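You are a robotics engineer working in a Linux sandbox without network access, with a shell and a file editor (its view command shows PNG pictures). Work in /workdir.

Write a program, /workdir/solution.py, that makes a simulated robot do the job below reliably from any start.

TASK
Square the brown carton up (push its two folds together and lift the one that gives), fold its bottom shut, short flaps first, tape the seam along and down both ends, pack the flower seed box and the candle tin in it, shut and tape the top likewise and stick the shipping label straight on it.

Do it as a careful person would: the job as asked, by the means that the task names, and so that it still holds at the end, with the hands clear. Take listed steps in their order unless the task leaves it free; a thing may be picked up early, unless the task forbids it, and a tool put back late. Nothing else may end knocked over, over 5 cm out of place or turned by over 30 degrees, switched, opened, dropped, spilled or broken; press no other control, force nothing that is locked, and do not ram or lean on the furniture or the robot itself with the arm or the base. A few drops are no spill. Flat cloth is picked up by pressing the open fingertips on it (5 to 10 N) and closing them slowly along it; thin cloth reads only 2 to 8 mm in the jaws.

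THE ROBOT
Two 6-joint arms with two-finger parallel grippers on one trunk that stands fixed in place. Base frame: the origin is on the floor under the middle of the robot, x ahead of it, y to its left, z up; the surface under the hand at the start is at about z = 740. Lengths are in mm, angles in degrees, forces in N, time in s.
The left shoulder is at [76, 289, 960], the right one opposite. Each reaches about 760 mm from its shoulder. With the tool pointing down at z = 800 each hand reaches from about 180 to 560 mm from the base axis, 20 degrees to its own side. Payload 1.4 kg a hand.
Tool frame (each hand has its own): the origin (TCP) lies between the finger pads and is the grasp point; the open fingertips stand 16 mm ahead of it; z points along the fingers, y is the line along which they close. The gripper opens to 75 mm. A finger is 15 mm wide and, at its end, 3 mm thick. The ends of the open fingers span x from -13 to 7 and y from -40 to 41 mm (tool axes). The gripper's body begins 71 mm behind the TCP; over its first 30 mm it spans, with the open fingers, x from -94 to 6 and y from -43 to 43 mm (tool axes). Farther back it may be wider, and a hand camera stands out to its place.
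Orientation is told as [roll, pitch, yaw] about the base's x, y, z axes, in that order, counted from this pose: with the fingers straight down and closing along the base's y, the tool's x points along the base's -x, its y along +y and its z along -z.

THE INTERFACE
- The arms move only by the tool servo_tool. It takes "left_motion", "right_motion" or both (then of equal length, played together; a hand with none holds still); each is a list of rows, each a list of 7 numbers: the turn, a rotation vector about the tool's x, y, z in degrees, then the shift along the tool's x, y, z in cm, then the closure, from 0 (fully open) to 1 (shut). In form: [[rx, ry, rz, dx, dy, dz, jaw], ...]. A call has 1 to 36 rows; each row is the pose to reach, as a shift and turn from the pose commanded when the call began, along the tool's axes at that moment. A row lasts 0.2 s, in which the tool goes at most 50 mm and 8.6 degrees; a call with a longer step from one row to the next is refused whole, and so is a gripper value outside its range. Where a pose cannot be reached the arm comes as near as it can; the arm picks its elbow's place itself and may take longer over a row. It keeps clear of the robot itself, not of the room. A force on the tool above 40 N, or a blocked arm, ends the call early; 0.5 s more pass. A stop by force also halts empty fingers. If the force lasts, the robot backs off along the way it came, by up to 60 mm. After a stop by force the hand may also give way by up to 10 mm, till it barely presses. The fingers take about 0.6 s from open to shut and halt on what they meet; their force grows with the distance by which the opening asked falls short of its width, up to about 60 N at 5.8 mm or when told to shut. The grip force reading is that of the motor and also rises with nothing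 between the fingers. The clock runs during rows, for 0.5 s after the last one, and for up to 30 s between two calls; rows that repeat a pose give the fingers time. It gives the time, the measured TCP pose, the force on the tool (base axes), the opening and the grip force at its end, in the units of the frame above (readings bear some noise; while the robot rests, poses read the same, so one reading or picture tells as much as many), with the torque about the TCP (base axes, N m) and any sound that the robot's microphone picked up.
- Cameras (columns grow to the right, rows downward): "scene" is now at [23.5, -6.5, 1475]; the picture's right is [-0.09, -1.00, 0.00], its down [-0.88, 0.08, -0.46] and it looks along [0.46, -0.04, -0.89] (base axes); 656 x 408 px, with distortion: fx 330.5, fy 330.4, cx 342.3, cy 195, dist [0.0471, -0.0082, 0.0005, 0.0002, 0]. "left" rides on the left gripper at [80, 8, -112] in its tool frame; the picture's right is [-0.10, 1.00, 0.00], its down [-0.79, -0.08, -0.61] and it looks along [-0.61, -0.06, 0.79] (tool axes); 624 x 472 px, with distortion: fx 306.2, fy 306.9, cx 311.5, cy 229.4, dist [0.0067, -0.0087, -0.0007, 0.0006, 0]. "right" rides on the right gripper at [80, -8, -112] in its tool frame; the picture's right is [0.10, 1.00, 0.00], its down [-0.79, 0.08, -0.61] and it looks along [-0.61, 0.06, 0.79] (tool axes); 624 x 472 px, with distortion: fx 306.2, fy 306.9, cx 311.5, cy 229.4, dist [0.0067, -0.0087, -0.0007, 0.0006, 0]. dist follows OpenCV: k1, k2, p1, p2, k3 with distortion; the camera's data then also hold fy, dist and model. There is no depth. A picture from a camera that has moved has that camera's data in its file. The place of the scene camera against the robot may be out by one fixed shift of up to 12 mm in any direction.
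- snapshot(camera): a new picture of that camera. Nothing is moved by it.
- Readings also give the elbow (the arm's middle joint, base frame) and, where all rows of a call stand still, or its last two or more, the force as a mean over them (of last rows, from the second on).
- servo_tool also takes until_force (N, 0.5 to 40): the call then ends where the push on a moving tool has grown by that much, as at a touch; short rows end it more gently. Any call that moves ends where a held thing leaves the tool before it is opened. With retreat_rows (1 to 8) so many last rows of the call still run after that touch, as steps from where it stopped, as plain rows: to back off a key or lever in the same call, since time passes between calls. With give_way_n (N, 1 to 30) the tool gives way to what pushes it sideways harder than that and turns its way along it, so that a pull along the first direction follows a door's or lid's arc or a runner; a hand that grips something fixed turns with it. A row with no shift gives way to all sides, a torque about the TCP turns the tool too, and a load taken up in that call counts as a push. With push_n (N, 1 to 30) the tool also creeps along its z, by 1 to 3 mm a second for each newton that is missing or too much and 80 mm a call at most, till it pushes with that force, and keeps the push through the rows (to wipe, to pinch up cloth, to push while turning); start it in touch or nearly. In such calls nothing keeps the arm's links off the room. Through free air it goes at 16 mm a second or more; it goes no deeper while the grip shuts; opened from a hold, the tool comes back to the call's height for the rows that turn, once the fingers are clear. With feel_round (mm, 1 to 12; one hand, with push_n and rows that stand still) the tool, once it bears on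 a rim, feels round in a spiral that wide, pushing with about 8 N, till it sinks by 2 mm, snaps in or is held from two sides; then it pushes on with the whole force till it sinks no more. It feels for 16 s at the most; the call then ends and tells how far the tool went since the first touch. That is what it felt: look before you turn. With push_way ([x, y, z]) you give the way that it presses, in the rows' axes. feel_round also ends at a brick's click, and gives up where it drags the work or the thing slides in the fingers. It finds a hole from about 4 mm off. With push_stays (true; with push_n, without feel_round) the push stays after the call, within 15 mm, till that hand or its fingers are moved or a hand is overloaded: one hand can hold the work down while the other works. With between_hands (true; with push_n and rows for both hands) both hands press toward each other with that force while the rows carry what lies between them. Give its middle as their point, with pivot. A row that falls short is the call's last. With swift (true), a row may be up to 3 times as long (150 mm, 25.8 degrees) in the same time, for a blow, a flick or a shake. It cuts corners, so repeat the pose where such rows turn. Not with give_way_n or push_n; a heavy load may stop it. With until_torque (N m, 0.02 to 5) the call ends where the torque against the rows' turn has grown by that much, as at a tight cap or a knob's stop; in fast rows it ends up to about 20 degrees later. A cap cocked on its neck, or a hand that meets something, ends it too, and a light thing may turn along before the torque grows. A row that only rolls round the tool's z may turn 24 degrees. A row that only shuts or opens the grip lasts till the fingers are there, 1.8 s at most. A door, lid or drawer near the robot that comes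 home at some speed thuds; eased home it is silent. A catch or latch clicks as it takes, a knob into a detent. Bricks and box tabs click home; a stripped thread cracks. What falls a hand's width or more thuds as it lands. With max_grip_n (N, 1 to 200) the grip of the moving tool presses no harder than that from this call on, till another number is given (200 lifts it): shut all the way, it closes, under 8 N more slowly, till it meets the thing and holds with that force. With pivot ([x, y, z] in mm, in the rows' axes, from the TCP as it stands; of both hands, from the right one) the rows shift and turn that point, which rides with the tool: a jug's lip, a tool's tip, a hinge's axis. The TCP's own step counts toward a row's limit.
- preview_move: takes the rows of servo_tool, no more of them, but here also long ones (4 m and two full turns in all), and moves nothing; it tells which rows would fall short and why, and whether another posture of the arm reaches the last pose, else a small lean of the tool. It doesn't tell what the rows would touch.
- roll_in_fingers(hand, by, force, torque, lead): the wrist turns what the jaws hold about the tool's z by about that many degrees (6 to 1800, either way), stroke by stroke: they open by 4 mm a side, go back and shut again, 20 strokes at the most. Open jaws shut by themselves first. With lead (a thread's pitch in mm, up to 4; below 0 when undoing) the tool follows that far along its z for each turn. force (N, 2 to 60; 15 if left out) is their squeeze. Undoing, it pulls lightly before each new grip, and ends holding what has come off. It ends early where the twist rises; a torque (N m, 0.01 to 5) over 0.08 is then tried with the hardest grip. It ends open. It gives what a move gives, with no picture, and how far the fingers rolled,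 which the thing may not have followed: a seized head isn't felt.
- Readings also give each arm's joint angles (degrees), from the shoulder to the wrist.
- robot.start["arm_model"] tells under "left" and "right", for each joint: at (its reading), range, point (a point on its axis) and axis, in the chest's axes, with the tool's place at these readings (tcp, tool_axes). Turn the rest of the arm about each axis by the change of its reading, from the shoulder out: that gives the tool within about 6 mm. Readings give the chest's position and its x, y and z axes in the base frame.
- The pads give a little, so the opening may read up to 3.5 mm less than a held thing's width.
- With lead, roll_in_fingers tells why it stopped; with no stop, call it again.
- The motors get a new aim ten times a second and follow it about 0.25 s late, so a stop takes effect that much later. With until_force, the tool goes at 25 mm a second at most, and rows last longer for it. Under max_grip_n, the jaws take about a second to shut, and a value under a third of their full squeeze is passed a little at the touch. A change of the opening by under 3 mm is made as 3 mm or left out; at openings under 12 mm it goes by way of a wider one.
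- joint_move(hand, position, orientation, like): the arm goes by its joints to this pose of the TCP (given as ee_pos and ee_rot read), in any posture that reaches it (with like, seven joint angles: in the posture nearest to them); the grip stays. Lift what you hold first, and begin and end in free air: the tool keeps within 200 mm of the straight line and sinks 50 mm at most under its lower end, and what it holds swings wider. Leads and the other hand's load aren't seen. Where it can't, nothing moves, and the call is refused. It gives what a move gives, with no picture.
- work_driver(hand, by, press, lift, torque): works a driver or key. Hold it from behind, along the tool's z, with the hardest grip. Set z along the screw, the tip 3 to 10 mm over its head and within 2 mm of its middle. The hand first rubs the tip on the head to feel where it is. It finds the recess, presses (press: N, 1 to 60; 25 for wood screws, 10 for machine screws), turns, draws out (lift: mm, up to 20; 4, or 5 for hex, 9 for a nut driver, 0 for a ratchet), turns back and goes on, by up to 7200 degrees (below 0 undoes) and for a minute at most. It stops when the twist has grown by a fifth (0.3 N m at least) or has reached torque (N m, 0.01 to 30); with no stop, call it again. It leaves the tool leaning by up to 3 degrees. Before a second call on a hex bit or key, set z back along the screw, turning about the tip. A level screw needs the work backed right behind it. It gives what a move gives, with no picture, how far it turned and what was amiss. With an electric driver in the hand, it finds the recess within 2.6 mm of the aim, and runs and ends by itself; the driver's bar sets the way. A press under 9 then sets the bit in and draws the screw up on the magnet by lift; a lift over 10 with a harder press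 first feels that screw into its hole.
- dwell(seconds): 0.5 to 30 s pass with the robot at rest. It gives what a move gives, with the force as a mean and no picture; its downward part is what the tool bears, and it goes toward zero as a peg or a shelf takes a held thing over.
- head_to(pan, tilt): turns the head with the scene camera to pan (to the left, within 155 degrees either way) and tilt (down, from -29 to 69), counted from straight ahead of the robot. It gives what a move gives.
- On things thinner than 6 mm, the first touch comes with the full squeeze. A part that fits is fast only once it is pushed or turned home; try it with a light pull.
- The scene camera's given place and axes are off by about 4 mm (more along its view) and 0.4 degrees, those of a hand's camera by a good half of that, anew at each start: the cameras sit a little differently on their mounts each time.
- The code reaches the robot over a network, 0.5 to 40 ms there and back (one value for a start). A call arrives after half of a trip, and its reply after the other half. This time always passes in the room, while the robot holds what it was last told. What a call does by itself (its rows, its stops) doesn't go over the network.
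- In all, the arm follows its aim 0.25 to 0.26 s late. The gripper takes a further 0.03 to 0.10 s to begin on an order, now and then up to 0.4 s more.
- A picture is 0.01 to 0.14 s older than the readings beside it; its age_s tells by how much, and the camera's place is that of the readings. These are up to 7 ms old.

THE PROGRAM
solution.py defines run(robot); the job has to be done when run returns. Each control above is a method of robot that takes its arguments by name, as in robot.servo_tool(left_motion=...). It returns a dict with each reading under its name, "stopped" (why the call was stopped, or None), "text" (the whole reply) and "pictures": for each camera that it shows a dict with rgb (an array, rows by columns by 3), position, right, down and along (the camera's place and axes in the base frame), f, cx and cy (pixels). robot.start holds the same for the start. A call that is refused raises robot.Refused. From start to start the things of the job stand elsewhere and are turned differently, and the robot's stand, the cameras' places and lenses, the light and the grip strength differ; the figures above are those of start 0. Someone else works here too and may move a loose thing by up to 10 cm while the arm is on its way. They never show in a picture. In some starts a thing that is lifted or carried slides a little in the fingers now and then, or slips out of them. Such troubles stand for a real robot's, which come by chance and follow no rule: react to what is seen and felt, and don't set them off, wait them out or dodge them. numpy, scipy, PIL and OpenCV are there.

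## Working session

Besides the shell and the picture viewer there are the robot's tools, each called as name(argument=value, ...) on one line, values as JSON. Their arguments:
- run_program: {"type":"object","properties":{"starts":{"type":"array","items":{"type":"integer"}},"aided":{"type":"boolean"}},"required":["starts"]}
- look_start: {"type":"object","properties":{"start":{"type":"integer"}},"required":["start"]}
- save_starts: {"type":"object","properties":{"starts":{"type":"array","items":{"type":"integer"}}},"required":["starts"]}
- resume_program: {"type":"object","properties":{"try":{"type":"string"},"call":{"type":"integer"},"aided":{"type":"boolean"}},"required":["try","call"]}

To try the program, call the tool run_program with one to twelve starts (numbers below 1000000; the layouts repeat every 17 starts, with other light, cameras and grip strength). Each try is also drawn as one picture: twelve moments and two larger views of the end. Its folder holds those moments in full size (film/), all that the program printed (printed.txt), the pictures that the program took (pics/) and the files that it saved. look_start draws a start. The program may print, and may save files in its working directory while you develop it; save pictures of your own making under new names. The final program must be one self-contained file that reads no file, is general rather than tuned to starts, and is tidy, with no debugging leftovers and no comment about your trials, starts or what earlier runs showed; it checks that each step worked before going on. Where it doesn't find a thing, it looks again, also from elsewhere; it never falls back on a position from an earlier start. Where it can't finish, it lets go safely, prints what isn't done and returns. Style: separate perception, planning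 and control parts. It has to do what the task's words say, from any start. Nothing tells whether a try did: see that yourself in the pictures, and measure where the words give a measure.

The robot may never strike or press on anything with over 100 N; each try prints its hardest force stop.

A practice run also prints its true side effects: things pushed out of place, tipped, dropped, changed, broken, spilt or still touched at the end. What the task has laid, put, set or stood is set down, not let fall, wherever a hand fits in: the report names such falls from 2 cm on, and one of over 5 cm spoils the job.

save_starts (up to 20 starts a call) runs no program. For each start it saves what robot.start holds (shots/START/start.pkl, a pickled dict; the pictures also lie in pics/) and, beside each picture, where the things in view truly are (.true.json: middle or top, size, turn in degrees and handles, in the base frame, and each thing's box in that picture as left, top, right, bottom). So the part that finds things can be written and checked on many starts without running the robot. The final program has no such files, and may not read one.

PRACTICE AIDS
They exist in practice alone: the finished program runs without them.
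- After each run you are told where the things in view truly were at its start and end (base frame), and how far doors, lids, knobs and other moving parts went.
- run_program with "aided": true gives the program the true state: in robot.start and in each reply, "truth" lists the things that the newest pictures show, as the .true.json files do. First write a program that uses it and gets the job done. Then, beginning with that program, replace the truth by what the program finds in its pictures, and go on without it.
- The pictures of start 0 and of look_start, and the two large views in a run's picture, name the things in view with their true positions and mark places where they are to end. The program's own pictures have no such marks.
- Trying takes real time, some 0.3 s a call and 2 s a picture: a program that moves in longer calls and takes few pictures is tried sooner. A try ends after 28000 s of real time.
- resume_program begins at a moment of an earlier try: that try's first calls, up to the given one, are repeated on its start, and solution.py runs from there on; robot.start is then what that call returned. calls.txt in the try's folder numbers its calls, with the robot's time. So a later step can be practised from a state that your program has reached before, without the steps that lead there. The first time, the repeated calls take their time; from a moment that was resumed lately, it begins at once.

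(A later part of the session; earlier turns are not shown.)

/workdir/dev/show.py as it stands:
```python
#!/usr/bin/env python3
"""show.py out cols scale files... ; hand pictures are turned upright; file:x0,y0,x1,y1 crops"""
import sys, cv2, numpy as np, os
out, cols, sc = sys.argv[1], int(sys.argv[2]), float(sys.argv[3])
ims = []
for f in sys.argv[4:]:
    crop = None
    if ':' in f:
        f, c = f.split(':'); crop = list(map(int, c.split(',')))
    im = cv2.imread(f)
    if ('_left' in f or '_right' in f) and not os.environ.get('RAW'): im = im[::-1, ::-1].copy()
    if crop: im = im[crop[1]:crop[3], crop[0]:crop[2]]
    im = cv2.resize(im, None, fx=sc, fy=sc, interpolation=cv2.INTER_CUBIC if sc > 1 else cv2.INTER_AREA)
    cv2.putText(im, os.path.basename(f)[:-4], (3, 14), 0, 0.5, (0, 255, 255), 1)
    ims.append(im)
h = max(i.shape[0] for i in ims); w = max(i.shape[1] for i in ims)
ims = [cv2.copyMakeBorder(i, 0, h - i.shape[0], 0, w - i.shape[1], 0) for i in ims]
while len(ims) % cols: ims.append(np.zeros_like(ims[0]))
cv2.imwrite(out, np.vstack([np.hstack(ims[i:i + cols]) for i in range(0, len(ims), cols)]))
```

```bash
cd /workdir && for s in 233 236; do echo $s; ls -v runs/160_start$s/pics/*.png | xargs -n1 basename | sed 's/.png//' | tr '\n' ' '; echo; done; echo 223; ls -v runs/159_start223/pics/*.png | xargs -n1 basename | sed 's/.png//' | tr '\n' ' '
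```

```text
233
000_left 000_right 000_scene 007_scene 012_left 018_left 022_left 027_left 031_left 039_right 043_right 048_right 053_right 058_right 061_scene 068_left 075_left 105_scene 117_scene 131_scene 141_scene 155_scene 159_left 164_left 168_left 173_left 177_left 184_right 188_right 193_right 197_right 202_right 205_scene 217_scene 259_scene 268_scene 284_scene 289_scene 355_scene 360_scene 373_scene 380_scene 447_scene 456_right 460_right 483_scene 493_right 499_right 525_scene 526_scene 665_scene 678_scene 707_scene 718_scene 735_scene 743_left 749_left 766_scene 781_scene 787_left 793_left 810_scene 825_scene 832_scene 881_scene 890_scene 903_scene 908_scene 983_scene 989_right 995_right 1024_scene 1025_scene 1163_scene 1173_left 1175_left 1194_scene 1199_scene 1277_scene 
236
000_left 000_right 000_scene 007_scene 011_left 016_left 021_left 027_left 031_left 039_right 043_right 048_right 053_right 058_right 062_scene 072_left 079_left 110_scene 124_scene 138_scene 148_scene 162_scene 166_left 171_left 175_left 180_left 184_left 191_right 195_right 201_right 205_right 209_right 213_scene 225_scene 267_scene 276_scene 292_scene 299_scene 351_scene 356_scene 369_scene 376_scene 448_scene 458_right 464_right 492_scene 493_scene 669_scene 682_scene 711_scene 722_scene 739_scene 749_left 755_left 770_scene 785_scene 793_left 800_left 817_scene 832_scene 839_scene 904_scene 913_scene 926_scene 933_scene 997_scene 1007_right 1013_right 1038_scene 1039_scene 1183_scene 1191_left 1193_left 1212_scene 1215_scene 1289_scene 
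223
000_left 000_right 000_scene 007_scene 013_left 017_left 022_left 027_left 032_left 041_right 045_right 050_right 055_right 061_right 065_scene 073_left 079_left 106_scene 120_scene 134_scene 139_left 144_left 148_left 153_left 157_left 164_right 168_right 173_right 177_right 182_right 185_scene 199_scene 241_scene 252_scene 268_scene 275_scene 353_scene 358_scene 371_scene 378_scene 462_scene 472_right 478_right 485_scene 491_right 497_right 504_scene 514_right 520_right 546_scene 556_right 563_right 570_scene 580_right 586_right 614_scene 615_scene 750_scene 763_scene 792_scene 799_scene 816_scene 822_left 828_left 845_scene 860_scene 871_left 877_left 894_scene 909_scene 916_scene 975_scene 984_scene 997_scene 1004_scene 1078_scene 1088_right 1094_right 1124_scene 1125_scene 1263_scene 1273_left 1275_left 1294_scene 1303_scene 1380_scene 
```

```bash
cd /workdir && sed -n 2293,2321p solution.py; sed -n 2812,2905p solution.py; P=runs/160_start233/pics; Q=runs/159_start223/pics; python3 dev/show.py tmp/a.png 4 0.6 $P/447_scene.png $P/460_right.png $P/483_scene.png $P/499_right.png $Q/462_scene.png $Q/472_right.png $Q/478_right.png $Q/485_scene.png $Q/491_right.png $Q/497_right.png $Q/514_right.png $Q/520_right.png $Q/546_scene.png $Q/556_right.png $Q/563_right.png $Q/586_right.png; F=""; for n in 665 678 707 718 735 1163; do F="$F $P/${n}_scene.png:215,125,425,305"; done; python3 dev/show.py tmp/b.png 3 2 $F
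```

```text
    def approach(self, hand, name, shape, frame, ready, gap):
        """Goes to a pose in a thing's frame and looks at the thing from there; gives the thing's frame."""
        for _ in range(3):
            self.go(hand, frame @ ready, gap)
            self.rig.settle(hand)
            seen = refit(self.rig.look(hand), shape, frame, 60)
            if seen.quality < 0.4 or apart(seen.frame, frame, 0) > 35:
                break
            if apart(seen.frame, frame) < 18:
                return seen.frame
            frame = seen.frame
        raise Trouble(f'the {name} has been moved')

    def reach_for(self, hand, name, shape, frame, ready, grip, gap):
        """Lowers the open hand round a thing, with a last look before the fingers pass its top; gives the thing's frame."""
        rig, frame = self.rig, self.approach(hand, name, shape, frame, ready, gap)
        way = [frame @ blend(grip, ready, height / (ready[2, 3] - grip[2, 3])) for height in (34, 11, 0)]
        rig.move({hand: way[0]}, 15)
        rig.settle(hand, tries=1)
        seen = refit(rig.look(hand), shape, frame)
        if seen.quality < 0.35 or apart(seen.frame @ grip, frame @ grip, 0) > 12:
            raise Trouble(f'the {name} has been moved')
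        for goal in way[1:]:
            rig.move({hand: goal}, 10)
            if rig.arm[hand].lag[2] < -9:
                raise Trouble(f'the {hand} hand has come down on something')
        return frame

    # Getting ready.
    def fetch_gun(self):
        """Tells whether the gun is ready to be taken. Where it is hidden or hemmed in, the carton makes room."""
        try:
            return self.right_gun()
        except (NotSeen, OutOfReach):
            if self.relocate(self.places.aside):
                raise
            return False

    def grip_gun(self, hand, grip, shape):
        rig, in_view = self.rig, shape if grip[0, 2] > 0 else handle_shape
        self.gun = self.reach_for(hand, 'tape gun', in_view, self.gun, OVER_GUN @ grip, grip, 55)
        rig.settle(hand, tries=1)
        if not 12 < rig.grip(hand, 18) < 36 + 10 * abs(grip[2, 1]):
            raise Trouble('the tape gun is not between the fingers')

    def take_gun(self):
        rig = self.rig
        self.grip_gun('right', GUN_GRIP, gun_shape)
        rig.grip('right', 200)
        self.holding['right'] = None, GUN_GRIP
        back = inv(GUN_GRIP)
        rig.right.carry(carried_balls(GUN_GRIP, GUN_BALLS), (*apply(back, (20, -5, 28)), 4.3), apply(back, ROLLER))
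        rig.move(dict(right=shift(0, 0, 35) @ self.gun @ GUN_GRIP), 7)
        rig.come_to_rest()
        if rig.right.lag[2] < -10:
            self.set_gun_down(self.gun)
            raise Trouble('the tape gun turns in the fingers')

    def set_gun_down(self, frame):
        rig, goal = self.rig, frame @ self.holding['right'][1]
        rig.move(dict(right=shift(0, 0, -1) @ goal), 5)
        rig.right.carry()
        rig.move(dict(right=goal), rows=2)
        self.release('right', 45)
        self.gun = frame
        rig.move(dict(right=shift(0, 0, 80) @ goal), 20)

    def carry_gun(self, way):
        """Joins a low way at its nearest pose and follows it."""
        rig = self.rig
        first = np.argmin([apart(rig.right.goal, T) for T in way])
        obstacles = [TABLE_TOP, *self.tall, *feeder_blocks(self.feeder), *self.carton_blocks()]
        rig.travel('right', way[first], obstacles, gentle=True)
        rig.play(dict(right=way[first:]))

    def put_gun_back(self):
        self.carry_gun(self.gun_way()[::-1])
        if self.rig.right.lag[2] > -6:
            self.rig.settle('right')
        self.set_gun_down(self.gun_home)

    def stow_gun(self):
        """Tells whether the gun lies in its place; if not, brings it there."""
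        if self.fetch_gun():
            if apart(self.gun, self.gun_home) < 25:
                return True
            self.take_gun()
            self.put_gun_back()
        return False

    def placed_for_tape(self, upright):
        """Tells whether the carton stands where the gun has room behind it; if not, slides it there."""
        place = self.places.top_along if upright else self.places.bottom_along
        behind = [taping_key_poses(facing(frame, 0), upright)['right'][:2] for frame in (self.carton.frame, place)]
        here, there = comfort(self.rig.right, np.array(behind), GUN_IN_HAND, self.fixtures()).min(1)
        return self.relocate(place, 32 if here > min(there, 5) - 4 else 10)

    def tape_end(self, upright):
        self.observe('upright' if upright else 'inverted')
        carton, empty = facing(self.carton.frame, 0), self.overview()
        laid = tape_length(empty, carton, SHUT_TOP[upright]) if self.strips and np.mean(self.carton.extra[2:]) > 70 else 0
        if laid > LONG + 35:
            self.gun_stowed = self.attempt(self.stow_gun)
            return True
        if self.strips > 3:
            raise Trouble('the tape does not hold')
        if not self.fetch_gun() or not self.placed_for_tape(upright):
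            return False
        self.take_gun()
        self.carry_gun(self.gun_way())
        taping = Taping(self.rig, carton, upright, [LOW_THINGS, *self.tall], laid)
        taping.start(empty)
        self.holding['right'] = None, taping.grip
        self.confirm()
        self.strips += 1
        self.flaps = (88, 75, 75)
        taping.lay(NEAR_SLOPE - 4 * (laid > LONG))
        self.flaps = (88, 90, 90)
        self.put_gun_back()
        return False

    # Turning the carton over.
```

View /workdir/tmp/a.png

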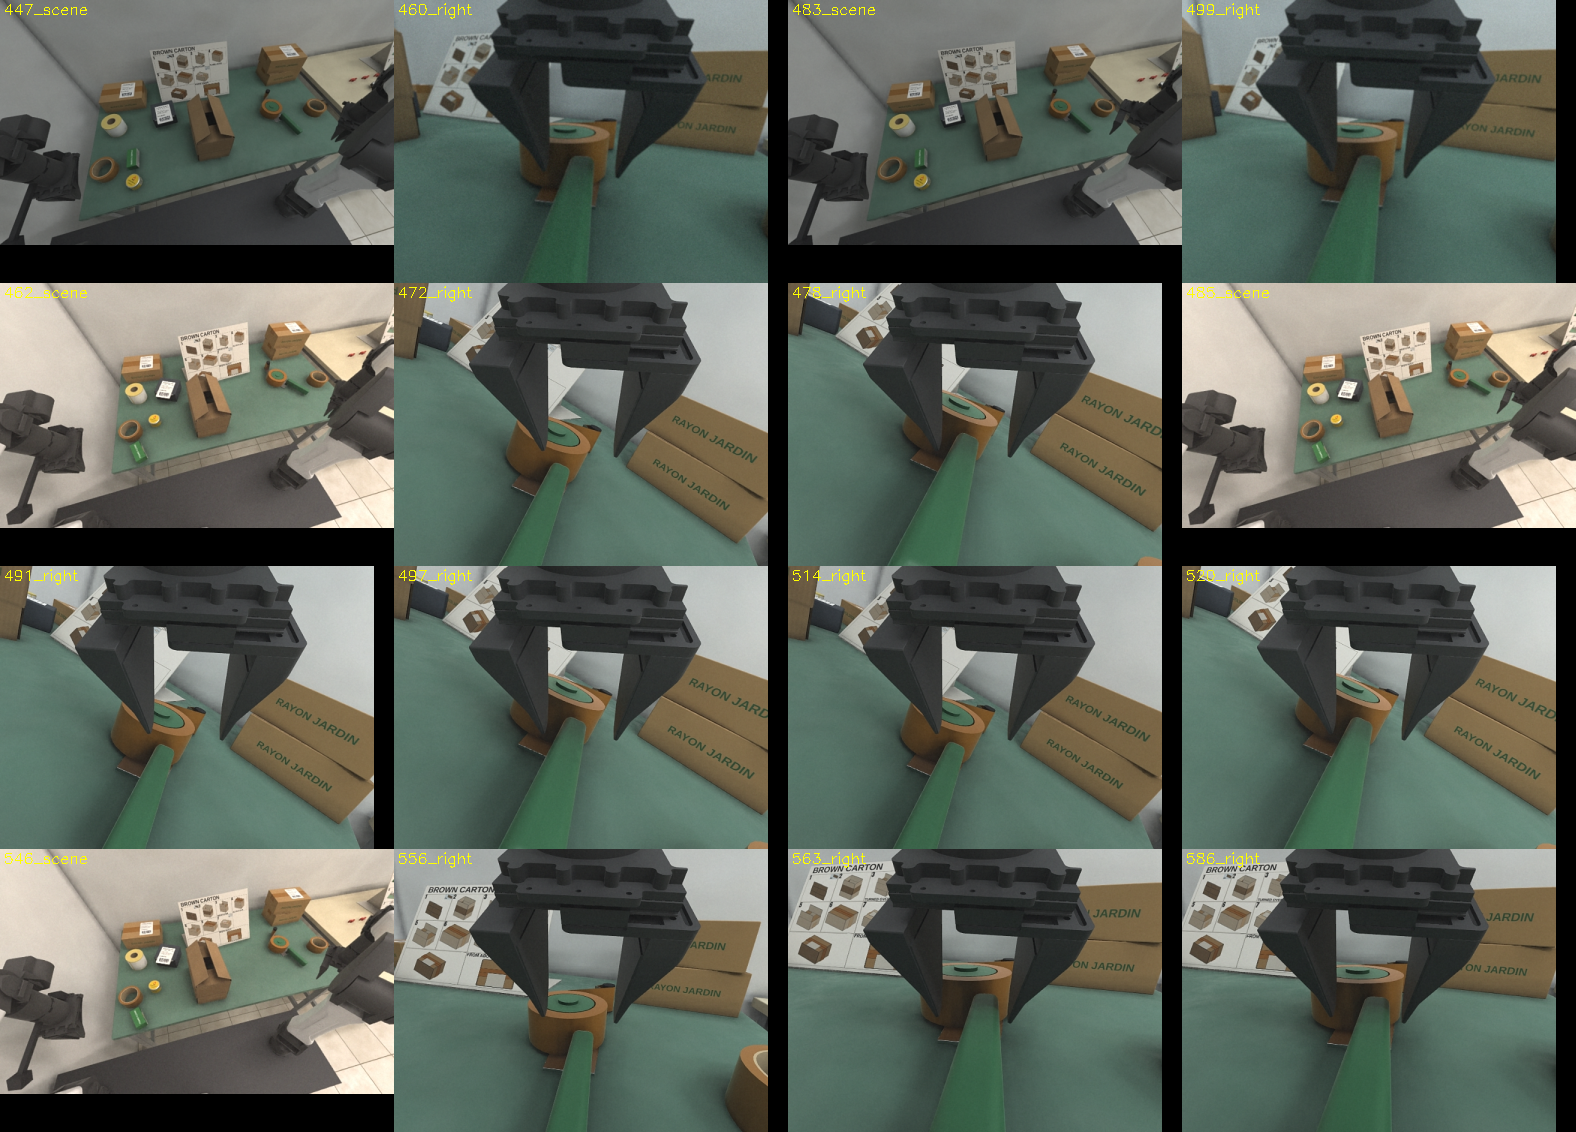

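View /workdir/tmp/b.png

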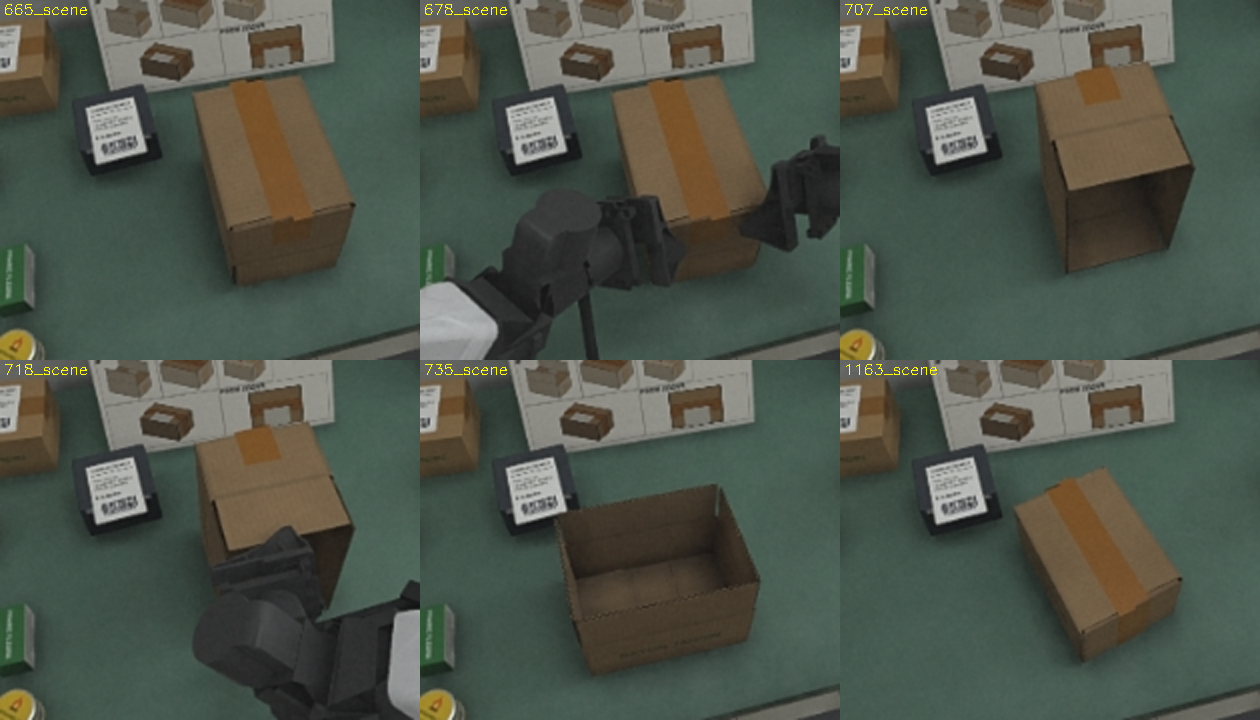

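```bash
cd /workdir && cat dev/off.py | head -80; grep -n "^def refit" -A32 solution.py; grep -n "^def apart" -A6 solution.py; grep -n "    def look" -A22 solution.py; grep -n "^def gun_shape" -A28 solution.py; grep -n "^def handle_shape" -A10 solution.py; grep -n "^GUN_GRIP\|^OVER_GUN" solution.py; sed -n 2747,2765p solution.py; sed -n 2789,2811p solution.py
```

```text
import pickle, json, glob, sys, os, time
for f in sorted(glob.glob('/workdir/src/[a-e]_*.py')): exec(compile(open(f).read(), f, 'exec'))
exec(open('/workdir/dev/model.py').read())
np.set_printoptions(precision=1,suppress=True,linewidth=170)
M={h:ArmModel(MODEL[h],vec(0.1,0,960.1)) for h in HANDS}
_b=open('/workdir/dev/base.py').read(); exec(_b[_b.index('def loadpic'):])
def draw(v,items,zoom=1,box=None):
    im=cv2.resize(v.rgb,None,fx=zoom,fy=zoom,interpolation=cv2.INTER_CUBIC)
    for layers,frame in items:
        for kind,solids in layers.items():
            m=np.zeros(im.shape[:2],np.uint8)
            for s in solids: cv2.fillConvexPoly(m,cv2.convexHull((((v.project(apply(frame,s))+.5)*zoom-.5)*16).astype(np.int32)),1,shift=4)
            im[(m-cv2.erode(m,np.ones((3,3),np.uint8),borderValue=1))>0]=dict(card=(255,0,0),thing=(0,0,255),green=(255,255,0)).get(kind,(255,0,255))
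    if box is not None: im=im[int(box[1]*zoom):int(box[3]*zoom),int(box[0]*zoom):int(box[2]*zoom)]
    return im.copy()
def crop(v,layers,frame,size=330,pad=12):
    p=v.project(apply(frame,np.vstack([s for ss in layers.values() for s in ss]))); c=(p.min(0)+p.max(0))/2; r=np.ptp(p,axis=0).max()/2+pad
    lo=np.maximum(c-r,0); return draw(v,[(layers,frame)],size/2/r,(*lo,*(lo+2*r)))
class _Un(pickle.Unpickler):
    def persistent_load(s, n): return None if n in ('robot', 'None') else globals()[n]
def loadjob(f):
    j = _Un(open('/workdir/runs/' + f, 'rb')).load()[2]
    if 'poster' in j.__dict__ and j.poster is not None: j.backdrop = poster_blocks(j.poster)
    for a, b in zip(j.items, make_items()): a.__dict__.pop('find', 0); [a.__dict__.setdefault(k, v) for k, v in b.__dict__.items()]
    return j
def sceneview(job, f):
    v = View(loadpic('/workdir/runs/' + f), 'scene'); v.T = job.rig.calibration.camera(v); return v
def calviews(run):
    """batches of (views, true flat carton frame) of a run"""
    import re
    job = loadjob(run + '/state0.pkl'); d = f'/workdir/runs/{run}/pics/'
    mount = {h: inv(job.rig.arm[h].reading) @ View(loadpic(d + f'000_{h}.png'), h).told for h in HANDS}
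    fs = sorted(glob.glob(d + '*.png'), key=lambda f: int(os.path.basename(f).split('_')[0]))[3:]
    kinds = ''.join(os.path.basename(f).split('_')[1][0] for f in fs); out = []
    truths = []
    for l in open(f'/workdir/runs/{run}/log.txt'):
        m = re.search(r'c\[(-?\d+), (-?\d+), \d+\] y(-?\d+)', l)
        if m: last = [float(x) for x in m.groups()]
        if ' add ' in l: truths.append(last)
    for m, t in zip(re.finditer('l{3,}r{3,}s', kinds), truths):
        vs = []
        for f in fs[m.start():m.end()]:
            n = os.path.basename(f)[:-4].split('_')[1]; v = View(loadpic(f), n)
            if n != 'scene': v.tool = v.told @ inv(mount[n])
            vs.append(v)
        out.append((vs[-1:] + vs[:-1], on_table(*t)))
    return job, out
def picat(run, call):
    """file of the last picture taken up to that call"""
    n = sum(1 for l in open(f'/workdir/runs/{run}/calls.txt') if l.split()[0].isdigit() and int(l.split()[0]) <= call and 'snapshot' in l)
    fs = sorted(glob.glob(f'/workdir/runs/{run}/pics/*.png'), key=lambda f: int(os.path.basename(f).split('_')[0]))
    total = sum('snapshot' in l for l in open(f'/workdir/runs/{run}/calls.txt'))
    return fs[len(fs) - 1 - (total - n)][len('/workdir/runs/'):]
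def handview(job, run, call):
    f = picat(run, call); n = os.path.basename(f)[:-4].split('_')[1]; v = View(loadpic('/workdir/runs/' + f), n)
    if n != 'scene':
        j0 = loadjob(run + '/state0.pkl')
        v.tool = v.told @ inv(inv(j0.rig.arm[n].reading) @ View(loadpic(f'/workdir/runs/{run}/pics/000_{n}.png'), n).told)
    v.T = job.rig.calibration.camera(v); return v
590:def refit(view, shape, frame, margin=40.0):
591-    """As refine, but keeps what a shape does not tell: the turn of the round tin, the place along a handle."""
592-    seen = refine(view, shape, frame, margin=margin)
593-    x, y, yaw = place_of(inv(frame) @ seen.frame)
594-    seen.frame = frame @ pose((0 if shape is handle_shape else x, y, 0), rz(0 if shape in (tin_shape, upturned_tin_shape) else yaw))
595-    return seen
596-
597-
598-def probes(solids):
599-    """Points spread through convex solids."""
600-    points = []
601-    for solid in solids:
602-        outer = solid[::len(solid) // 8]
603-        between = (outer + np.roll(outer, 3, 0)) / 2
604-        points += [solid.mean(0) + share * (p - solid.mean(0)) for p, share in ((outer, 0.85), (outer, 0.45), (between, 0.8))]
605-    return np.vstack(points)
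606-
607-
608-def promise(view, layers, frames):
609-    """A quick score of a shape in each of many frames."""
610-    return sum(view.read(kind, probes(solids) @ frames[:, :3, :3].transpose(0, 2, 1) + frames[:, None, :3, 3]).mean(1)
611-               for kind, solids in layers.items())
612-
613-
614-def search(view, shape, frames):
615-    """The best fit of a shape, starting from the most promising of these frames."""
616-    layers, frames = shape(), np.array(frames).reshape(-1, 4, 4)
617-    if not len(frames):
618-        return Seen(None, (), -1.0)
619-    tries = []
620-    for i in np.argsort(-promise(view, layers, frames))[:400]:
621-        if len(tries) < 3 and all(apart(frames[i], frame, 60) > 35 for frame in tries):
622-            tries.append(frames[i])
122:def apart(A, B, reach=100.0):
123-    """How far two frames differ, a turn counted by what it does at that reach."""
124-    return np.linalg.norm(A[:3, 3] - B[:3, 3]) + reach * np.linalg.norm(A[:3, :3] - B[:3, :3]) / math.sqrt(2)
125-
126-
127-def nudge(T, six):
128-    return T @ pose(six[:3], rotv(six[3:]))
650:    def look(image, xs, ys):
651-        return sample(image, view.project(apply(frame, np.array(list(product(xs, ys, (hinge,))), float)))).reshape(len(xs), -1)
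652-
653-    grey = view.smooth.mean(-1)
654-    lit = np.median(look(grey, (-90, -75, -60, 60, 75, 90), range(-60, 61, 10)))
655-    dark = np.clip((0.6 - look(grey, range(-10, 31, 5), across) / lit) / 0.1, -1, 1)
656-    return np.maximum(dark, -look(view.maps['card'], range(-10, 31, 5), across)).mean(0)
657-
658-
659-def long_flap_angles(view, carton, taped):
660-    """How far the two long flaps lean in, by the carton's outline and by what they hide of the gap under them."""
661-    shape, frame, (corner, short) = standing_shape(taped), carton.frame, carton.extra[:2]
662-    match, angles, across = Match(view, shape, frame, 40), np.arange(-24.0, 91, 3), np.arange(-72.0, 73, 2)
663-    left = np.array([match.score(shape(corner, short, angle, 90), frame) for angle in angles])
664-    right = np.array([match.score(shape(corner, short, 90, angle), frame) for angle in angles])
665-    hinge = (CLOSED_END if taped else LONG_TIP) + LONG_HINGE
666-    _, eye, above = apply(inv(frame), view.T[:3, 3]) - hinge * Z
667-    tip, rise = SHORT / 2 * (1 - np.sin(np.radians(angles))), SHORT / 2 * np.cos(np.radians(angles))
668-    edges = [eye + (side * tip - eye) * above / (above - rise) for side in (1, -1)]
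669-    seen = (across < edges[0][:, None, None]) & (across > edges[1][None, :, None])
670-    score = (left[:, None] + right) / match.zoom ** 2 + 15 * seen @ gap_darkness(view, frame, hinge, across)
671-    return angles[list(np.unravel_index(score.argmax(), score.shape))]
672-
--
821:    def look_up(self, field, points):
822-        index = (np.asarray(points, float)[..., :2] - self.LOW) / self.CELL
823-        return ndimage.map_coordinates(field, np.moveaxis(index, -1, 0), order=1)
824-
825-    def room(self, points):
826-        return self.look_up(self.free, points)
827-
828-    def from_edge(self, points):
829-        return self.look_up(self.inside, points)
830-
831-
832-# The flat carton is the target by which the arms and the cameras are calibrated.
833-
834-def flat_outline():
835-    """Edge points of the flat carton in its own frame: upper layer, lower layer, direction, outward."""
836-    left, right = -108.5, 258.5
837-    sides = [((left + 3, -SHORT_TIP, 7.5), (36, -SHORT_TIP, 11)), ((46, -LONG_TIP, 12.5), (right - 3, -LONG_TIP, 12.5)),
838-             ((right, 4 - LONG_TIP, 12.5), (right, -56, 12.5)), ((right + 4, -45, 12), (right + 4, 45, 12)),
839-             ((right, 56, 12.5), (right, LONG_TIP - 4, 12.5)), ((right - 3, LONG_TIP, 12.5), (46, LONG_TIP, 12.5)),
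840-             ((36, SHORT_TIP, 11), (left + 3, SHORT_TIP, 7.5)), ((left, LONG_TIP - 4, 7), (left, 56, 7)),
841-             ((left - 3.5, 45, 7), (left - 3.5, -45, 7)), ((left, -56, 7), (left, 4 - LONG_TIP, 7))]
842-    upper, along = [], []
843-    for a, b in sides:
--
1795:    def look(self, camera='scene', with_loads=False):
1796-        """Takes a picture and blanks the arms in it, and what they carry unless that is to be seen."""
1797-        if camera in HANDS or with_loads:
1798-            self.come_to_rest()
1799-        picture = self.robot.snapshot(camera=camera)['pictures'][camera]
1800-        view = View(picture, camera, self.arm[camera].reading if camera in HANDS else None)
1801-        view.T = self.calibration.camera(view)
1802-        for hand, arm in self.arm.items():
1803-            view.hide(arm_solids(arm.model, arm.q, arm.width, NOTHING if with_loads else arm.carried, hand == camera))
1804-        return view
1805-
1806-    def send(self, commands, gaps, strict=False, **options):
1807-        """Plays commanded poses. A strict move is left out if it would fall short."""
1808-        before, rows = {hand: self.arm[hand].command for hand in commands}, []
1809-        for i in range(len(next(iter(commands.values())))):
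1810-            parts = max(len(line(before[hand], path[i], 49, 8.4)) for hand, path in commands.items())
1811-            rows += [{hand: (blend(before[hand], path[i], (k + 1) / parts), gaps[hand][i]) for hand, path in commands.items()}
1812-                     for k in range(parts)]
1813-            before = {hand: path[i] for hand, path in commands.items()}
1814-        for first in range(0, len(rows), 36):
1815-            chunk = rows[first:first + 36]
1816-            motions = {f'{hand}_motion': [self.row(hand, *row[hand]) for row in chunk] for hand in commands}
1817-            forecast = self.robot.preview_move(**motions)['text']
472:def gun_shape():
473-    """The tape gun on its side, x from the handle to the roller."""
474-    handle, roll = corners((-153, -27, 16), (-25, -6, 42)), cylinder(39, 8, 54.5, 5, 53)
475-    return dict(thing=[handle, roll, cylinder(*ROLLER[:2], 12, 2, 54)], card=[roll],
476-                green=[handle, cylinder(39, 8, 33, 53, 54)])
477-
478-
479-def handle_shape():
480-    return {kind: gun_shape()[kind][:1] for kind in ('thing', 'green')}
481-
482-
483-def turned_gun(R, roll_at):
484-    """Handle, roll, roller, side plate and loose tape of the gun, turned about the middle of its roll, which then is at that place."""
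485-    plate = np.array([(x, y, z) for x, y in ((-40, -35), (-40, 21), (68, 16), (147, -59)) for z in (0, 2)], float)
486-    tape = np.array([(x + t, y, z) for x, y in ((83, 39), (150, -44)) for t in (0, 1) for z in (5, 53)], float)
487-    return [apply(pose(roll_at, R) @ shift(-39, -8, -28), solid) for solid in (*gun_shape()['thing'], plate, tape)]
488-
489-
490-def flipped_gun_shape():
491-    """The tape gun turned over about its handle, so that its side plate is on top."""
492-    handle, roll, roller, plate, _ = turned_gun(rx(180), (39, -41, 28))
493-    return dict(thing=[handle, roll, roller, plate], green=[handle.clip(max=(-42, 99, 99))], grey=[plate], card=[roll[roll[:, 1] < -70]])
494-
495-
496-def standing_gun(R):
497-    handle, roll, roller, plate, tape = turned_gun(R, (31, -16.5, 56))
498-    return dict(thing=[handle, roll, roller, plate, tape], green=[handle], card=[roll, tape])
499-
500-
479:def handle_shape():
480-    return {kind: gun_shape()[kind][:1] for kind in ('thing', 'green')}
481-
482-
483-def turned_gun(R, roll_at):
484-    """Handle, roll, roller, side plate and loose tape of the gun, turned about the middle of its roll, which then is at that place."""
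485-    plate = np.array([(x, y, z) for x, y in ((-40, -35), (-40, 21), (68, 16), (147, -59)) for z in (0, 2)], float)
486-    tape = np.array([(x + t, y, z) for x, y in ((83, 39), (150, -44)) for t in (0, 1) for z in (5, 53)], float)
487-    return [apply(pose(roll_at, R) @ shift(-39, -8, -28), solid) for solid in (*gun_shape()['thing'], plate, tape)]
488-
489-
1441:GUN_GRIP = pose((-52, -16.5, 22), dipped(0, 55))
1442:OVER_GUN = shift(-18, 0, 78)
    def drag_gun(self, goal, shape):
        """Drags the gun by its handle toward a frame, as far as one grip allows; flipped, its plate covers the handle's root."""
        rig, grips = self.rig, HANDLE_GRIPS[(shape is gun_shape) | (HANDLE_GRIPS[:, 0, 3] < -90)]
        frames = np.array([self.gun @ OVER_GUN, self.gun, *line(self.gun, goal, 8, 3)])
        ease = {hand: comfort(arm, frames @ grips[:, None], hand_balls(55), self.round_gun()) for hand, arm in rig.arm.items()}
        least = {hand: np.minimum.accumulate(ease[hand].clip(max=14), 1) for hand in HANDS}
        worth = {hand: least[hand].clip(min=0).mean(1) - 20 * np.abs(grips[:, 2, 1]) for hand in HANDS}
        hand = max(HANDS[::-1], key=lambda hand: worth[hand].max())
        i = worth[hand].argmax()
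        grip, way = grips[i], frames[2:][least[hand][i, 2:] > 2]
        if not len(way):
            raise OutOfReach('the tape gun is out of reach')
        self.grip_gun(hand, grip, shape)
        rig.move({hand: way[-1] @ grip}, 8, 3)
        rig.insist({hand: unit(rig.arm[hand].lag)}, 8)
        rig.press(2, **{hand: 0 * Z})
        rig.jaws(hand, 55)
        rig.move({hand: way[-1] @ OVER_GUN @ grip}, 20)

    def right_gun(self):
        """Tells whether the gun lies so that it can be taken for taping; if not, drags it toward that or turns it over."""
        others = [apply(self.carton.frame, solid) for solid in self.STATES[self.state][0](*self.carton.extra)['card']]
        others += [apply(item.frame, item.shape()['thing'][0]) for item in self.items if not item.packed]
        seen = self.find('tape gun', lambda view: find_gun(view.without(others)), 0.5)
        self.gun, (shape,) = seen.frame, seen.extra
        if self.gun_home is None:
            self.gun_home = self.handy_near(self.gun)
        if shape in (gun_on_roll_shape, gun_on_roller_shape):
            self.topple_gun(1 if shape is gun_on_roll_shape else -1)
            return False
        if shape is flipped_gun_shape:
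            place = rolling_place(self.rig.right, self.gun, [*self.round_gun(), *self.clutter])
            self.roll_gun_over() if place is self.gun else self.drag_gun(place, flipped_gun_shape)
            return False
        handy = self.gun_ease(self.gun) > min(self.gun_ease(self.gun_home) - 3, 10) - np.clip(self.drags - 1, 0, 2) * 2
        if handy and self.gun[1, 3] < max(self.places.bottom_along[1, 3] - 220, self.gun_home[1, 3] + 25):
            self.drags = 0
            return True
        self.drags += 1
        self.drag_gun(self.gun_home, gun_shape)
        return False
```

```bash
cd /workdir && grep -n "^class View" -A75 solution.py; cat runs/159_start223/pics/478_right.json; sed -n 2338,2361p solution.py
```

```text
291:class View:
292-    """A picture with its camera: projects points, casts rays and tells what its pixels look like."""
293-
294-    def __init__(self, picture, name, tool=None):
295-        self.name, self.tool = name, tool
296-        self.rgb = np.ascontiguousarray(picture['rgb'], np.uint8)
297-        self.K = np.array([[picture['f'], 0, picture['cx']], [0, picture.get('fy', picture['f']), picture['cy']], [0, 0, 1.0]])
298-        self.dist = np.array(picture.get('dist', np.zeros(5)), float)
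299-        U, _, Vt = np.linalg.svd(np.column_stack([picture['right'], picture['down'], picture['along']]))
300-        self.T = self.told = pose(picture['position'], U @ Vt)
301-        self.smooth = without_cast(cv2.GaussianBlur(self.rgb.astype(np.float32), (0, 0), 0.7))
302-        r, g, _ = np.moveaxis(self.smooth, -1, 0)
303-        self.warm = (r - g) / (r + g + 10)
304-        self.hidden = np.zeros(self.warm.shape, np.uint8)
305-
306-    @cached_property
307-    def tones(self):
308-        """Redness, blueness and brightness on a log scale, counted from those of the green table."""
309-        r, g, b = np.moveaxis(np.log(self.smooth + 4), -1, 0)
310-        tones = np.stack([r - g, b - g, g])
311-        table = (np.abs(tones[0] + 0.23) < 0.1) & (np.abs(tones[1] + 0.12) < 0.08) & (g > 3.8)
312-        usual = np.median(tones[:, table], axis=1) if table.sum() > 3000 else vec(-0.22, -0.12, 4.6)
313-        return (tones - usual[:, None, None]).astype(np.float32)
314-
315-    @cached_property
316-    def maps(self):
317-        """For each kind of surface, from -1 where a pixel is not of it to 1 where it is; 0 where the robot hides it."""
318-        red, blue, light = self.tones
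319-        brown = 0.35 * red - 0.94 * blue
320-        tint = np.hypot(red, blue)
321-        neutral = 1.6 - np.hypot(red - 0.24, blue - 0.09) / 0.14
322-        paper = cv2.morphologyEx(light, cv2.MORPH_CLOSE, np.ones((5, 5) if self.name == 'scene' else (9, 9), np.uint8))
323-        shaded = np.where((light < -1.0) & (red > 0.2), 0.55, 0)
324-        shares = dict(card=np.maximum(np.minimum(red / 0.45, brown / 0.3), shaded), thing=tint / 0.23, table=1 - tint / 0.23,
325-                      green=np.minimum(-red / 0.12, -blue / 0.14), yellow=(-blue - 0.2) / 0.8, grey=neutral,
326-                      pale=np.minimum(paper / 0.55, neutral + 0.5), dark=np.minimum(-light / 0.55, neutral + 0.3))
327-        return {name: np.float32(np.clip(5 * share - 2.5, -1, 1) * (self.hidden == 0)) for name, share in shares.items()}
328-
329-    def hide(self, solids):
330-        for solid in solids:
331-            ahead = solid[(solid - self.T[:3, 3]) @ self.T[:3, 2] > 20]
332-            if len(ahead) > 2:
333-                cv2.fillConvexPoly(self.hidden, cv2.convexHull(self.project(ahead).round().astype(np.int32)), 1)
334-
335-    def without(self, solids):
336-        """A copy in which these solids are blanked too."""
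337-        view = copy.copy(self)
338-        view.hidden = self.hidden.copy()
339-        view.hide(solids)
340-        view.maps = {kind: image * (view.hidden == 0) for kind, image in self.maps.items()}
341-        return view
342-
343-    def project(self, points, T=None):
344-        T = self.T if T is None else T
345-        c = (np.asarray(points, float) - T[:3, 3]) @ T[:3, :3]
346-        z = np.maximum(c[..., 2], 1.0)
347-        x, y = c[..., 0] / z, c[..., 1] / z
348-        r2 = np.minimum(x * x + y * y, 4.0)
349-        k1, k2, p1, p2, k3 = self.dist
350-        g = 1 + r2 * (k1 + r2 * (k2 + r2 * k3))
351-        xd = x * g + 2 * p1 * x * y + p2 * (r2 + 2 * x * x)
352-        yd = y * g + p1 * (r2 + 2 * y * y) + 2 * p2 * x * y
353-        return np.stack([self.K[0, 0] * xd + self.K[0, 2], self.K[1, 1] * yd + self.K[1, 2]], -1)
354-
355-    def on_level(self, px, height):
356-        """Where the rays of these pixels are at that height over the table."""
357-        flat = cv2.undistortPoints(np.asarray(px, float).reshape(-1, 1, 2), self.K, self.dist).reshape(-1, 2)
358-        rays = np.c_[flat, np.ones(len(flat))] @ self.T[:3, :3].T
359-        return self.T[:3, 3] + rays * ((TABLE + height - self.T[2, 3]) / np.minimum(rays[:, 2], -1e-3))[:, None]
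360-
361-    def read(self, kind, points):
362-        return sample(self.maps[kind], self.project(points), 0)
363-
364-    def blobs(self, kind, height, least):
365-        """Middles of the patches of one kind that are at least that wide, taken to lie at that height."""
366-        mask = cv2.morphologyEx((self.maps[kind] > 0).astype(np.uint8), cv2.MORPH_CLOSE, np.ones((5, 5), np.uint8))
{"position": [389.6, -760.5, 860.3], "right": [-0.5129, 0.6761, -0.5291], "down": [-0.0389, 0.5974, 0.801], "along": [0.8576, 0.4314, -0.2801], "f": 306.2, "cx": 311.5, "cy": 229.4, "fy": 306.9, "dist": [0.0067, -0.0087, -0.0007, 0.0006, 0], "model": "radial", "age_s": 0.127}    def calibrate(self):
        rig = self.rig
        self.observe('flat')
        before, views = self.carton.frame, []
        for hand in HANDS:
            for goal in viewing_poses(rig.arm[hand], apply(before, (75, 0, 10)), [*self.in_transit(), *BODY], 5):
                try:
                    rig.travel(hand, goal, self.in_transit(), OPENING)
                except OutOfReach:
                    continue
                views.append(rig.look(hand))
            self.park()
        self.observe('flat')
        if apart(self.carton.frame, before) > 4:
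            raise Trouble('the carton has been moved')
        calibration, agreeing = rig.calibration.extended([self.overview(), *views], before)
        if min(agreeing.count(hand) for hand in HANDS) < 3:
            raise Trouble('the pictures of the carton do not agree')
        rig.calibration = calibration
        for arm in rig.arm.values():
            arm.calibrate(calibration)
        self.view.T = calibration.camera(self.view)
        return True
```

```bash
cd /workdir && grep -n "^class ArmModel" -A70 solution.py | grep -n "def \|\"\"\""; grep -n "^def arm_solids" -A18 solution.py; grep -n "^class Calibration" -A40 solution.py; sed -n 2243,2282p solution.py; sed -n 2170,2201p solution.py; grep -n "^class Match" -A52 solution.py; grep -n "^HANDLE_GRIPS" -A3 solution.py; ls runs/*/state0.pkl | tail -3
```

```text
2:174-    """Forward and closed-form inverse kinematics of one arm, in the base frame."""
6:178-    def __init__(self, model, chest):
26:198-    def chain(self, q):
27:199-        """Tool poses and the shoulder, elbow, wrist and hand joints for joint angles (..., 6)."""
33:205-        def dip(a):
48:220-    def fk(self, q):
51:223-    def ik(self, T):
52:224-        """Joint angles for tool poses (..., 4, 4); an arm too short shows as an elbow angle below range."""
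70:242-    def jacobian(self, q, at=(0, 0, 0)):
71:243-        """Millimetres that a point of the tool goes for each degree of each joint (6, 3)."""
1022:def arm_solids(model, q, gap, carried, own):
1023-    """Convex solids that cover what a camera sees of an arm; own tells that it is this hand's camera."""
1024-    T, joints = model.chain(q)
1025-    solids = [np.array([(x, side * (gap / 2 + t), z + 2) for z, back, thick in FINGER for x in (back - 2, 9) for t in (-2, thick + 2)])
1026-              for side in (-1, 1)]
1027-    solids.append(corners((-97, -max(46, gap / 2 + 31), -95), (9, max(46, gap / 2 + 31), -68)))
1028-    if own:
1029-        return [apply(T, solid) for solid in solids]
1030-    solids += [corners((-80, -36, -170), (-8, 36, -92)), corners((0, -24, -134), (106, 24, -98))]
1031-    solids += [corners(ball[:3] - ball[3], ball[:3] + ball[3]) for ball in carried]
1032-    cube = corners((-42,) * 3, (42,) * 3)
1033-    return [apply(T, solid) for solid in solids] + [np.vstack([a + cube, b + cube]) for a, b in zip(joints, joints[1:])]
1034-
1035-
1036-class Block:
1037-    """A box-shaped obstacle between two corners given in its frame."""
1038-
1039-    def __init__(self, frame, low, high):
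1040-        self.back = inv(frame @ shift(*(vec(*low) + vec(*high)) / 2))
927:class Calibration:
928-    """Where the arms and the cameras truly are.
929-
930-    For each arm: joint offsets, the tool's shift in its usual posture, the camera's shift and turn, and the
931-    tool's extra length. Then the head camera's shift and turn, and the share of the hands' moves that is read.
932-    """
933-    USUAL = np.array(2 * ([0] * 6 + [-2, 0, -2] + [0] * 6 + [-3.5]) + [0] * 6 + [0.984])
934-    SPREAD = np.array(2 * ([0.7, 0.6, 0.65, 2, 2, 3] + [2.2] * 3 + [2, 2, 4] + [0.25] * 3 + [2]) + [8, 8, 10] + [0.4] * 3 + [0.005])
935-
936-    def __init__(self, models):
937-        self.models, self.x = models, self.USUAL
938-        self.postures = {hand: models[hand].ik(pose((310, 270 * SIDE[hand], 920), from_rpy((0, 0, 0)))) for hand in HANDS}
939-        self.places, self.batches, self.tips = np.zeros((0, 3)), [], {}
940-
941-    def arm(self, hand, x):
942-        """An arm's true model, its joint offsets, and its camera's shift and turn."""
943-        part = x[16 * HANDS.index(hand):]
944-        told, q = self.models[hand], self.postures[hand]
945-        move = part[6:9] + (told.fk(q) - told.fk(q + part[:6]))[:3, 3]
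946-        return told.changed(move, part[15]), part[:6], part[9:15]
947-
948-    def camera(self, view, x=None):
949-        x = self.x if x is None else x
950-        if view.name == 'scene':
951-            return nudge(view.told, x[32:38])
952-        model, offset, mount = self.arm(view.name, x)
953-        return nudge(model.fk(self.models[view.name].ik(view.tool) + offset) @ inv(view.tool) @ view.told, mount)
954-
955-    def extended(self, views, carton):
956-        """A calibration that also takes in these pictures of the carton at one place; and the cameras of those that agree."""
957-        new = copy.copy(self)
958-        new.places, new.tips = np.vstack([self.places, place_of(carton)]), dict(self.tips)
959-        for hand in HANDS:
960-            own = [view for view in views if view.name == hand]
961-            tips = find_fingertips(own) if len(own) > 2 else None
962-            if tips is not None:
963-                new.tips[hand] = own[0], tips
964-        for reaches in (50, 30, 15, 8, 4), (8, 4):
965-            batch = [Sighting(view, new.camera(view), on_table(*new.places[-1]), reaches[-2:] if view.name == 'scene' else reaches,
966-                              self.models.get(view.name)) for view in views]
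967-            new.batches = [*self.batches, [sighting for sighting in batch if sighting.clear]]
    def overview(self):
        self.park()
        if self.view is None:
            self.view = self.rig.look()
        return self.view

    def find(self, name, finder, least=0.45):
        """Looks for a thing: from the head as it stands, then with the head turned."""
        seen = finder(self.overview())
        if seen.quality < least:
            for head in (self.HEAD, (12, 56), (-35, 52), (-10, 66)):
                self.rig.robot.head_to(pan=head[0], tilt=head[1])
                seen = finder(self.rig.look())
                if seen.quality >= least:
                    break
            self.rig.robot.head_to(pan=self.HEAD[0], tilt=self.HEAD[1])
            self.view = None
        if seen.quality < least:
            raise NotSeen(f'the {name} is not to be seen')
        return seen

    def fit_carton(self, view, state):
        if state == 'flat':
            return find_flat_carton(view)
        shape, extra, spread, _ = self.STATES[state]
        yaws, extra = (range(-120, 60, 12), (90, *self.flaps)) if extra is None else (range(-48, 49, 12), extra)
        return find_carton(view, shape, self.carton.frame, yaws, extra, spread)

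    def observe(self, *states):
        """Finds the carton and tells in which of these states it is."""
        fits = {}

        def finder(view):
            fits.update({state: self.fit_carton(view, state) for state in states})
            return fits[max(states, key=lambda state: fits[state].pixels * (1.01 if state == self.state else 1))]

        self.carton = self.find('carton', finder)
        self.state = next(state for state in states if fits[state] is self.carton)
        return self.state

class Job:
    """The steps of the job. Each looks first, acts if it has to, and is called again till it sees its aim reached."""
    HEAD = (-14, 54)
    STATES = dict(ajar=(lying_shape, (35,), (15,), 150), lying=(lying_shape, (85,), (10,), 160),
                  inverted=(standing_shape(False), None, (3, 10, 10, 10), 256), tumbled=(tumbled_shape, (), (), 230),
                  upright=(standing_shape(True), None, (3, 10, 10, 10), 182))

    def __init__(self, robot):
        self.rig = Rig(robot)
        self.items = make_items()
        self.backdrop, self.left_edge = [], self.rig.left.told.foot[1] + 30
        self.feeder = self.gun = self.gun_home = self.table = self.places = self.view = None
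        self.state, self.carton, self.clutter = 'flat', None, []
        self.flaps, self.short_leans = (0, 0, 0), (0, 0)
        self.holding, self.rest = {}, dict(PARK)
        self.label_hand, self.label_pressed, self.gun_stowed = None, False, True
        self.squarings = self.strips = self.nudges = self.drags = 0

    def steps(self):
        box, tin = self.items
        return [('look over the table', self.survey), ('calibrate', self.calibrate), ('plan the places', self.plan_places),
                (f'set the {box.name} aside', lambda: self.set_aside(box)), (f'set the {tin.name} aside', lambda: self.set_aside(tin)),
                ('bring the carton within reach', self.fetch), ('calibrate at the work place', self.calibrate),
                ('square the carton up', self.square), ('stand it bottom up', self.invert),
                ('fold the bottom shut', lambda: self.fold_end(False)), ('tape the bottom', lambda: self.tape_end(False)),
                ('turn the carton over', self.turn_over),
                (f'pack the {box.name}', lambda: self.pack(box)), (f'pack the {tin.name}', lambda: self.pack(tin)),
                ('fold the top shut', lambda: self.fold_end(True)), ('tape the top', lambda: self.tape_end(True)),
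                ('stick the label on', self.label)]

    # What is in the way, and looking.

521:class Match:
522-    """Scores a shape against a part of a picture."""
523-
524-    def __init__(self, view, shape, frame, margin):
525-        self.view = view
526-        layers = shape()
527-        points = apply(frame, np.vstack([solid for solids in layers.values() for solid in solids]))
528-        px = view.project(np.vstack([points + margin * d for d in (X, -X, Y, -Y)]))
529-        size = vec(*view.warm.shape[::-1])
530-        self.low = np.clip(px.min(0), 0, size - 8)
531-        span = np.clip(px.max(0), self.low + 7, size - 1) - self.low
532-        self.zoom = min(4.0, 420 / span.max())
533-        warp = np.c_[self.zoom * np.eye(2), -self.zoom * self.low]
534-        size = tuple(int(n) for n in span * self.zoom)
535-        self.maps = {kind: cv2.warpAffine(view.maps[kind], warp, size) for kind in layers}
536-
537-    def masks(self, layers, frame):
538-        for kind, solids in layers.items():
539-            mask = np.zeros(self.maps[kind].shape, np.uint8)
540-            px = (self.view.project(apply(frame, np.vstack(solids))) - self.low) * self.zoom * 16
541-            for outline in np.split(px.clip(-1e6, 1e6).astype(np.int32), np.cumsum([len(s) for s in solids[:-1]])):
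542-                cv2.fillConvexPoly(mask, cv2.convexHull(outline), 1, shift=4)
543-            yield self.maps[kind], mask
544-
545-    def score(self, layers, frame):
546-        return sum(cv2.mean(image, mask)[0] * cv2.countNonZero(mask) for image, mask in self.masks(layers, frame))
547-
548-    def share_seen(self, layers, frame):
549-        image, mask = next(self.masks(layers, frame))
550-        return np.count_nonzero(image[mask > 0]) / max(cv2.countNonZero(mask), 1)
551-
552-    def quality(self, layers, frame):
553-        """Near 1 where the shape's first layer is filled and the picture shows no more of that kind round it."""
554-        inside, rims = [], []
555-        for image, mask in self.masks(layers, frame):
556-            rim = cv2.dilate(mask, np.ones((15, 15), np.uint8)) - cv2.dilate(mask, np.ones((5, 5), np.uint8))
557-            seen = (image != 0).astype(np.uint8)
558-            enough = cv2.countNonZero(mask & seen) > 0.3 * max(cv2.countNonZero(mask), 50)
559-            inside.append(cv2.mean(image, mask & seen)[0] if enough else -1)
560-            rims.append(cv2.mean(image, rim & seen)[0])
561-        return 0.5 * inside[0] + 0.2 * np.mean(inside) - 0.3 * rims[0]
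562-
563-
564-class Seen:
565-    """A shape as it was found: its frame, its other parameters, how well it fits and how many pixels it explains."""
566-
567-    def __init__(self, frame, extra, quality, pixels=0.0):
568-        self.frame, self.extra, self.quality, self.pixels = frame, extra, quality, pixels
569-
570-
571-def refine(view, shape, frame, extra=(), spread=(), margin=40.0):
572-    """Fits a shape's place on the table, and its other parameters, from a guess nearby."""
573-    start, scale = np.r_[0.0, 0.0, 0.0, extra], np.r_[8.0, 8.0, 5.0, spread]
1443:HANDLE_GRIPS = np.array([pose((x, -16.5, 24 + abs(roll) / 6), rx(roll) @ dipped(heading, pitch)) for roll in (0, 10, -10, 22, -22, 34, -34)
1444-                         for x, heading, pitch in [*product((-60, -95, -130), (0,), (55, 70, 40, 85)), (-115, 180, 70), (-115, 180, 85)]])
1445-GUN_BALLS = np.array([(x, -16.5, 29, 18) for x in (-140, -115, -90)] + [(105, -30, 29, 32), (141, -51, 15, 16), (141, -51, 43, 16)]
1446-                     + [(39 + 30 * sincos(a)[0], 8 + 30 * sincos(a)[1], 29, 34) for a in range(0, 360, 60)], float)
runs/151_start214/state0.pkl
runs/151_start217/state0.pkl
runs/151_start220/state0.pkl
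```

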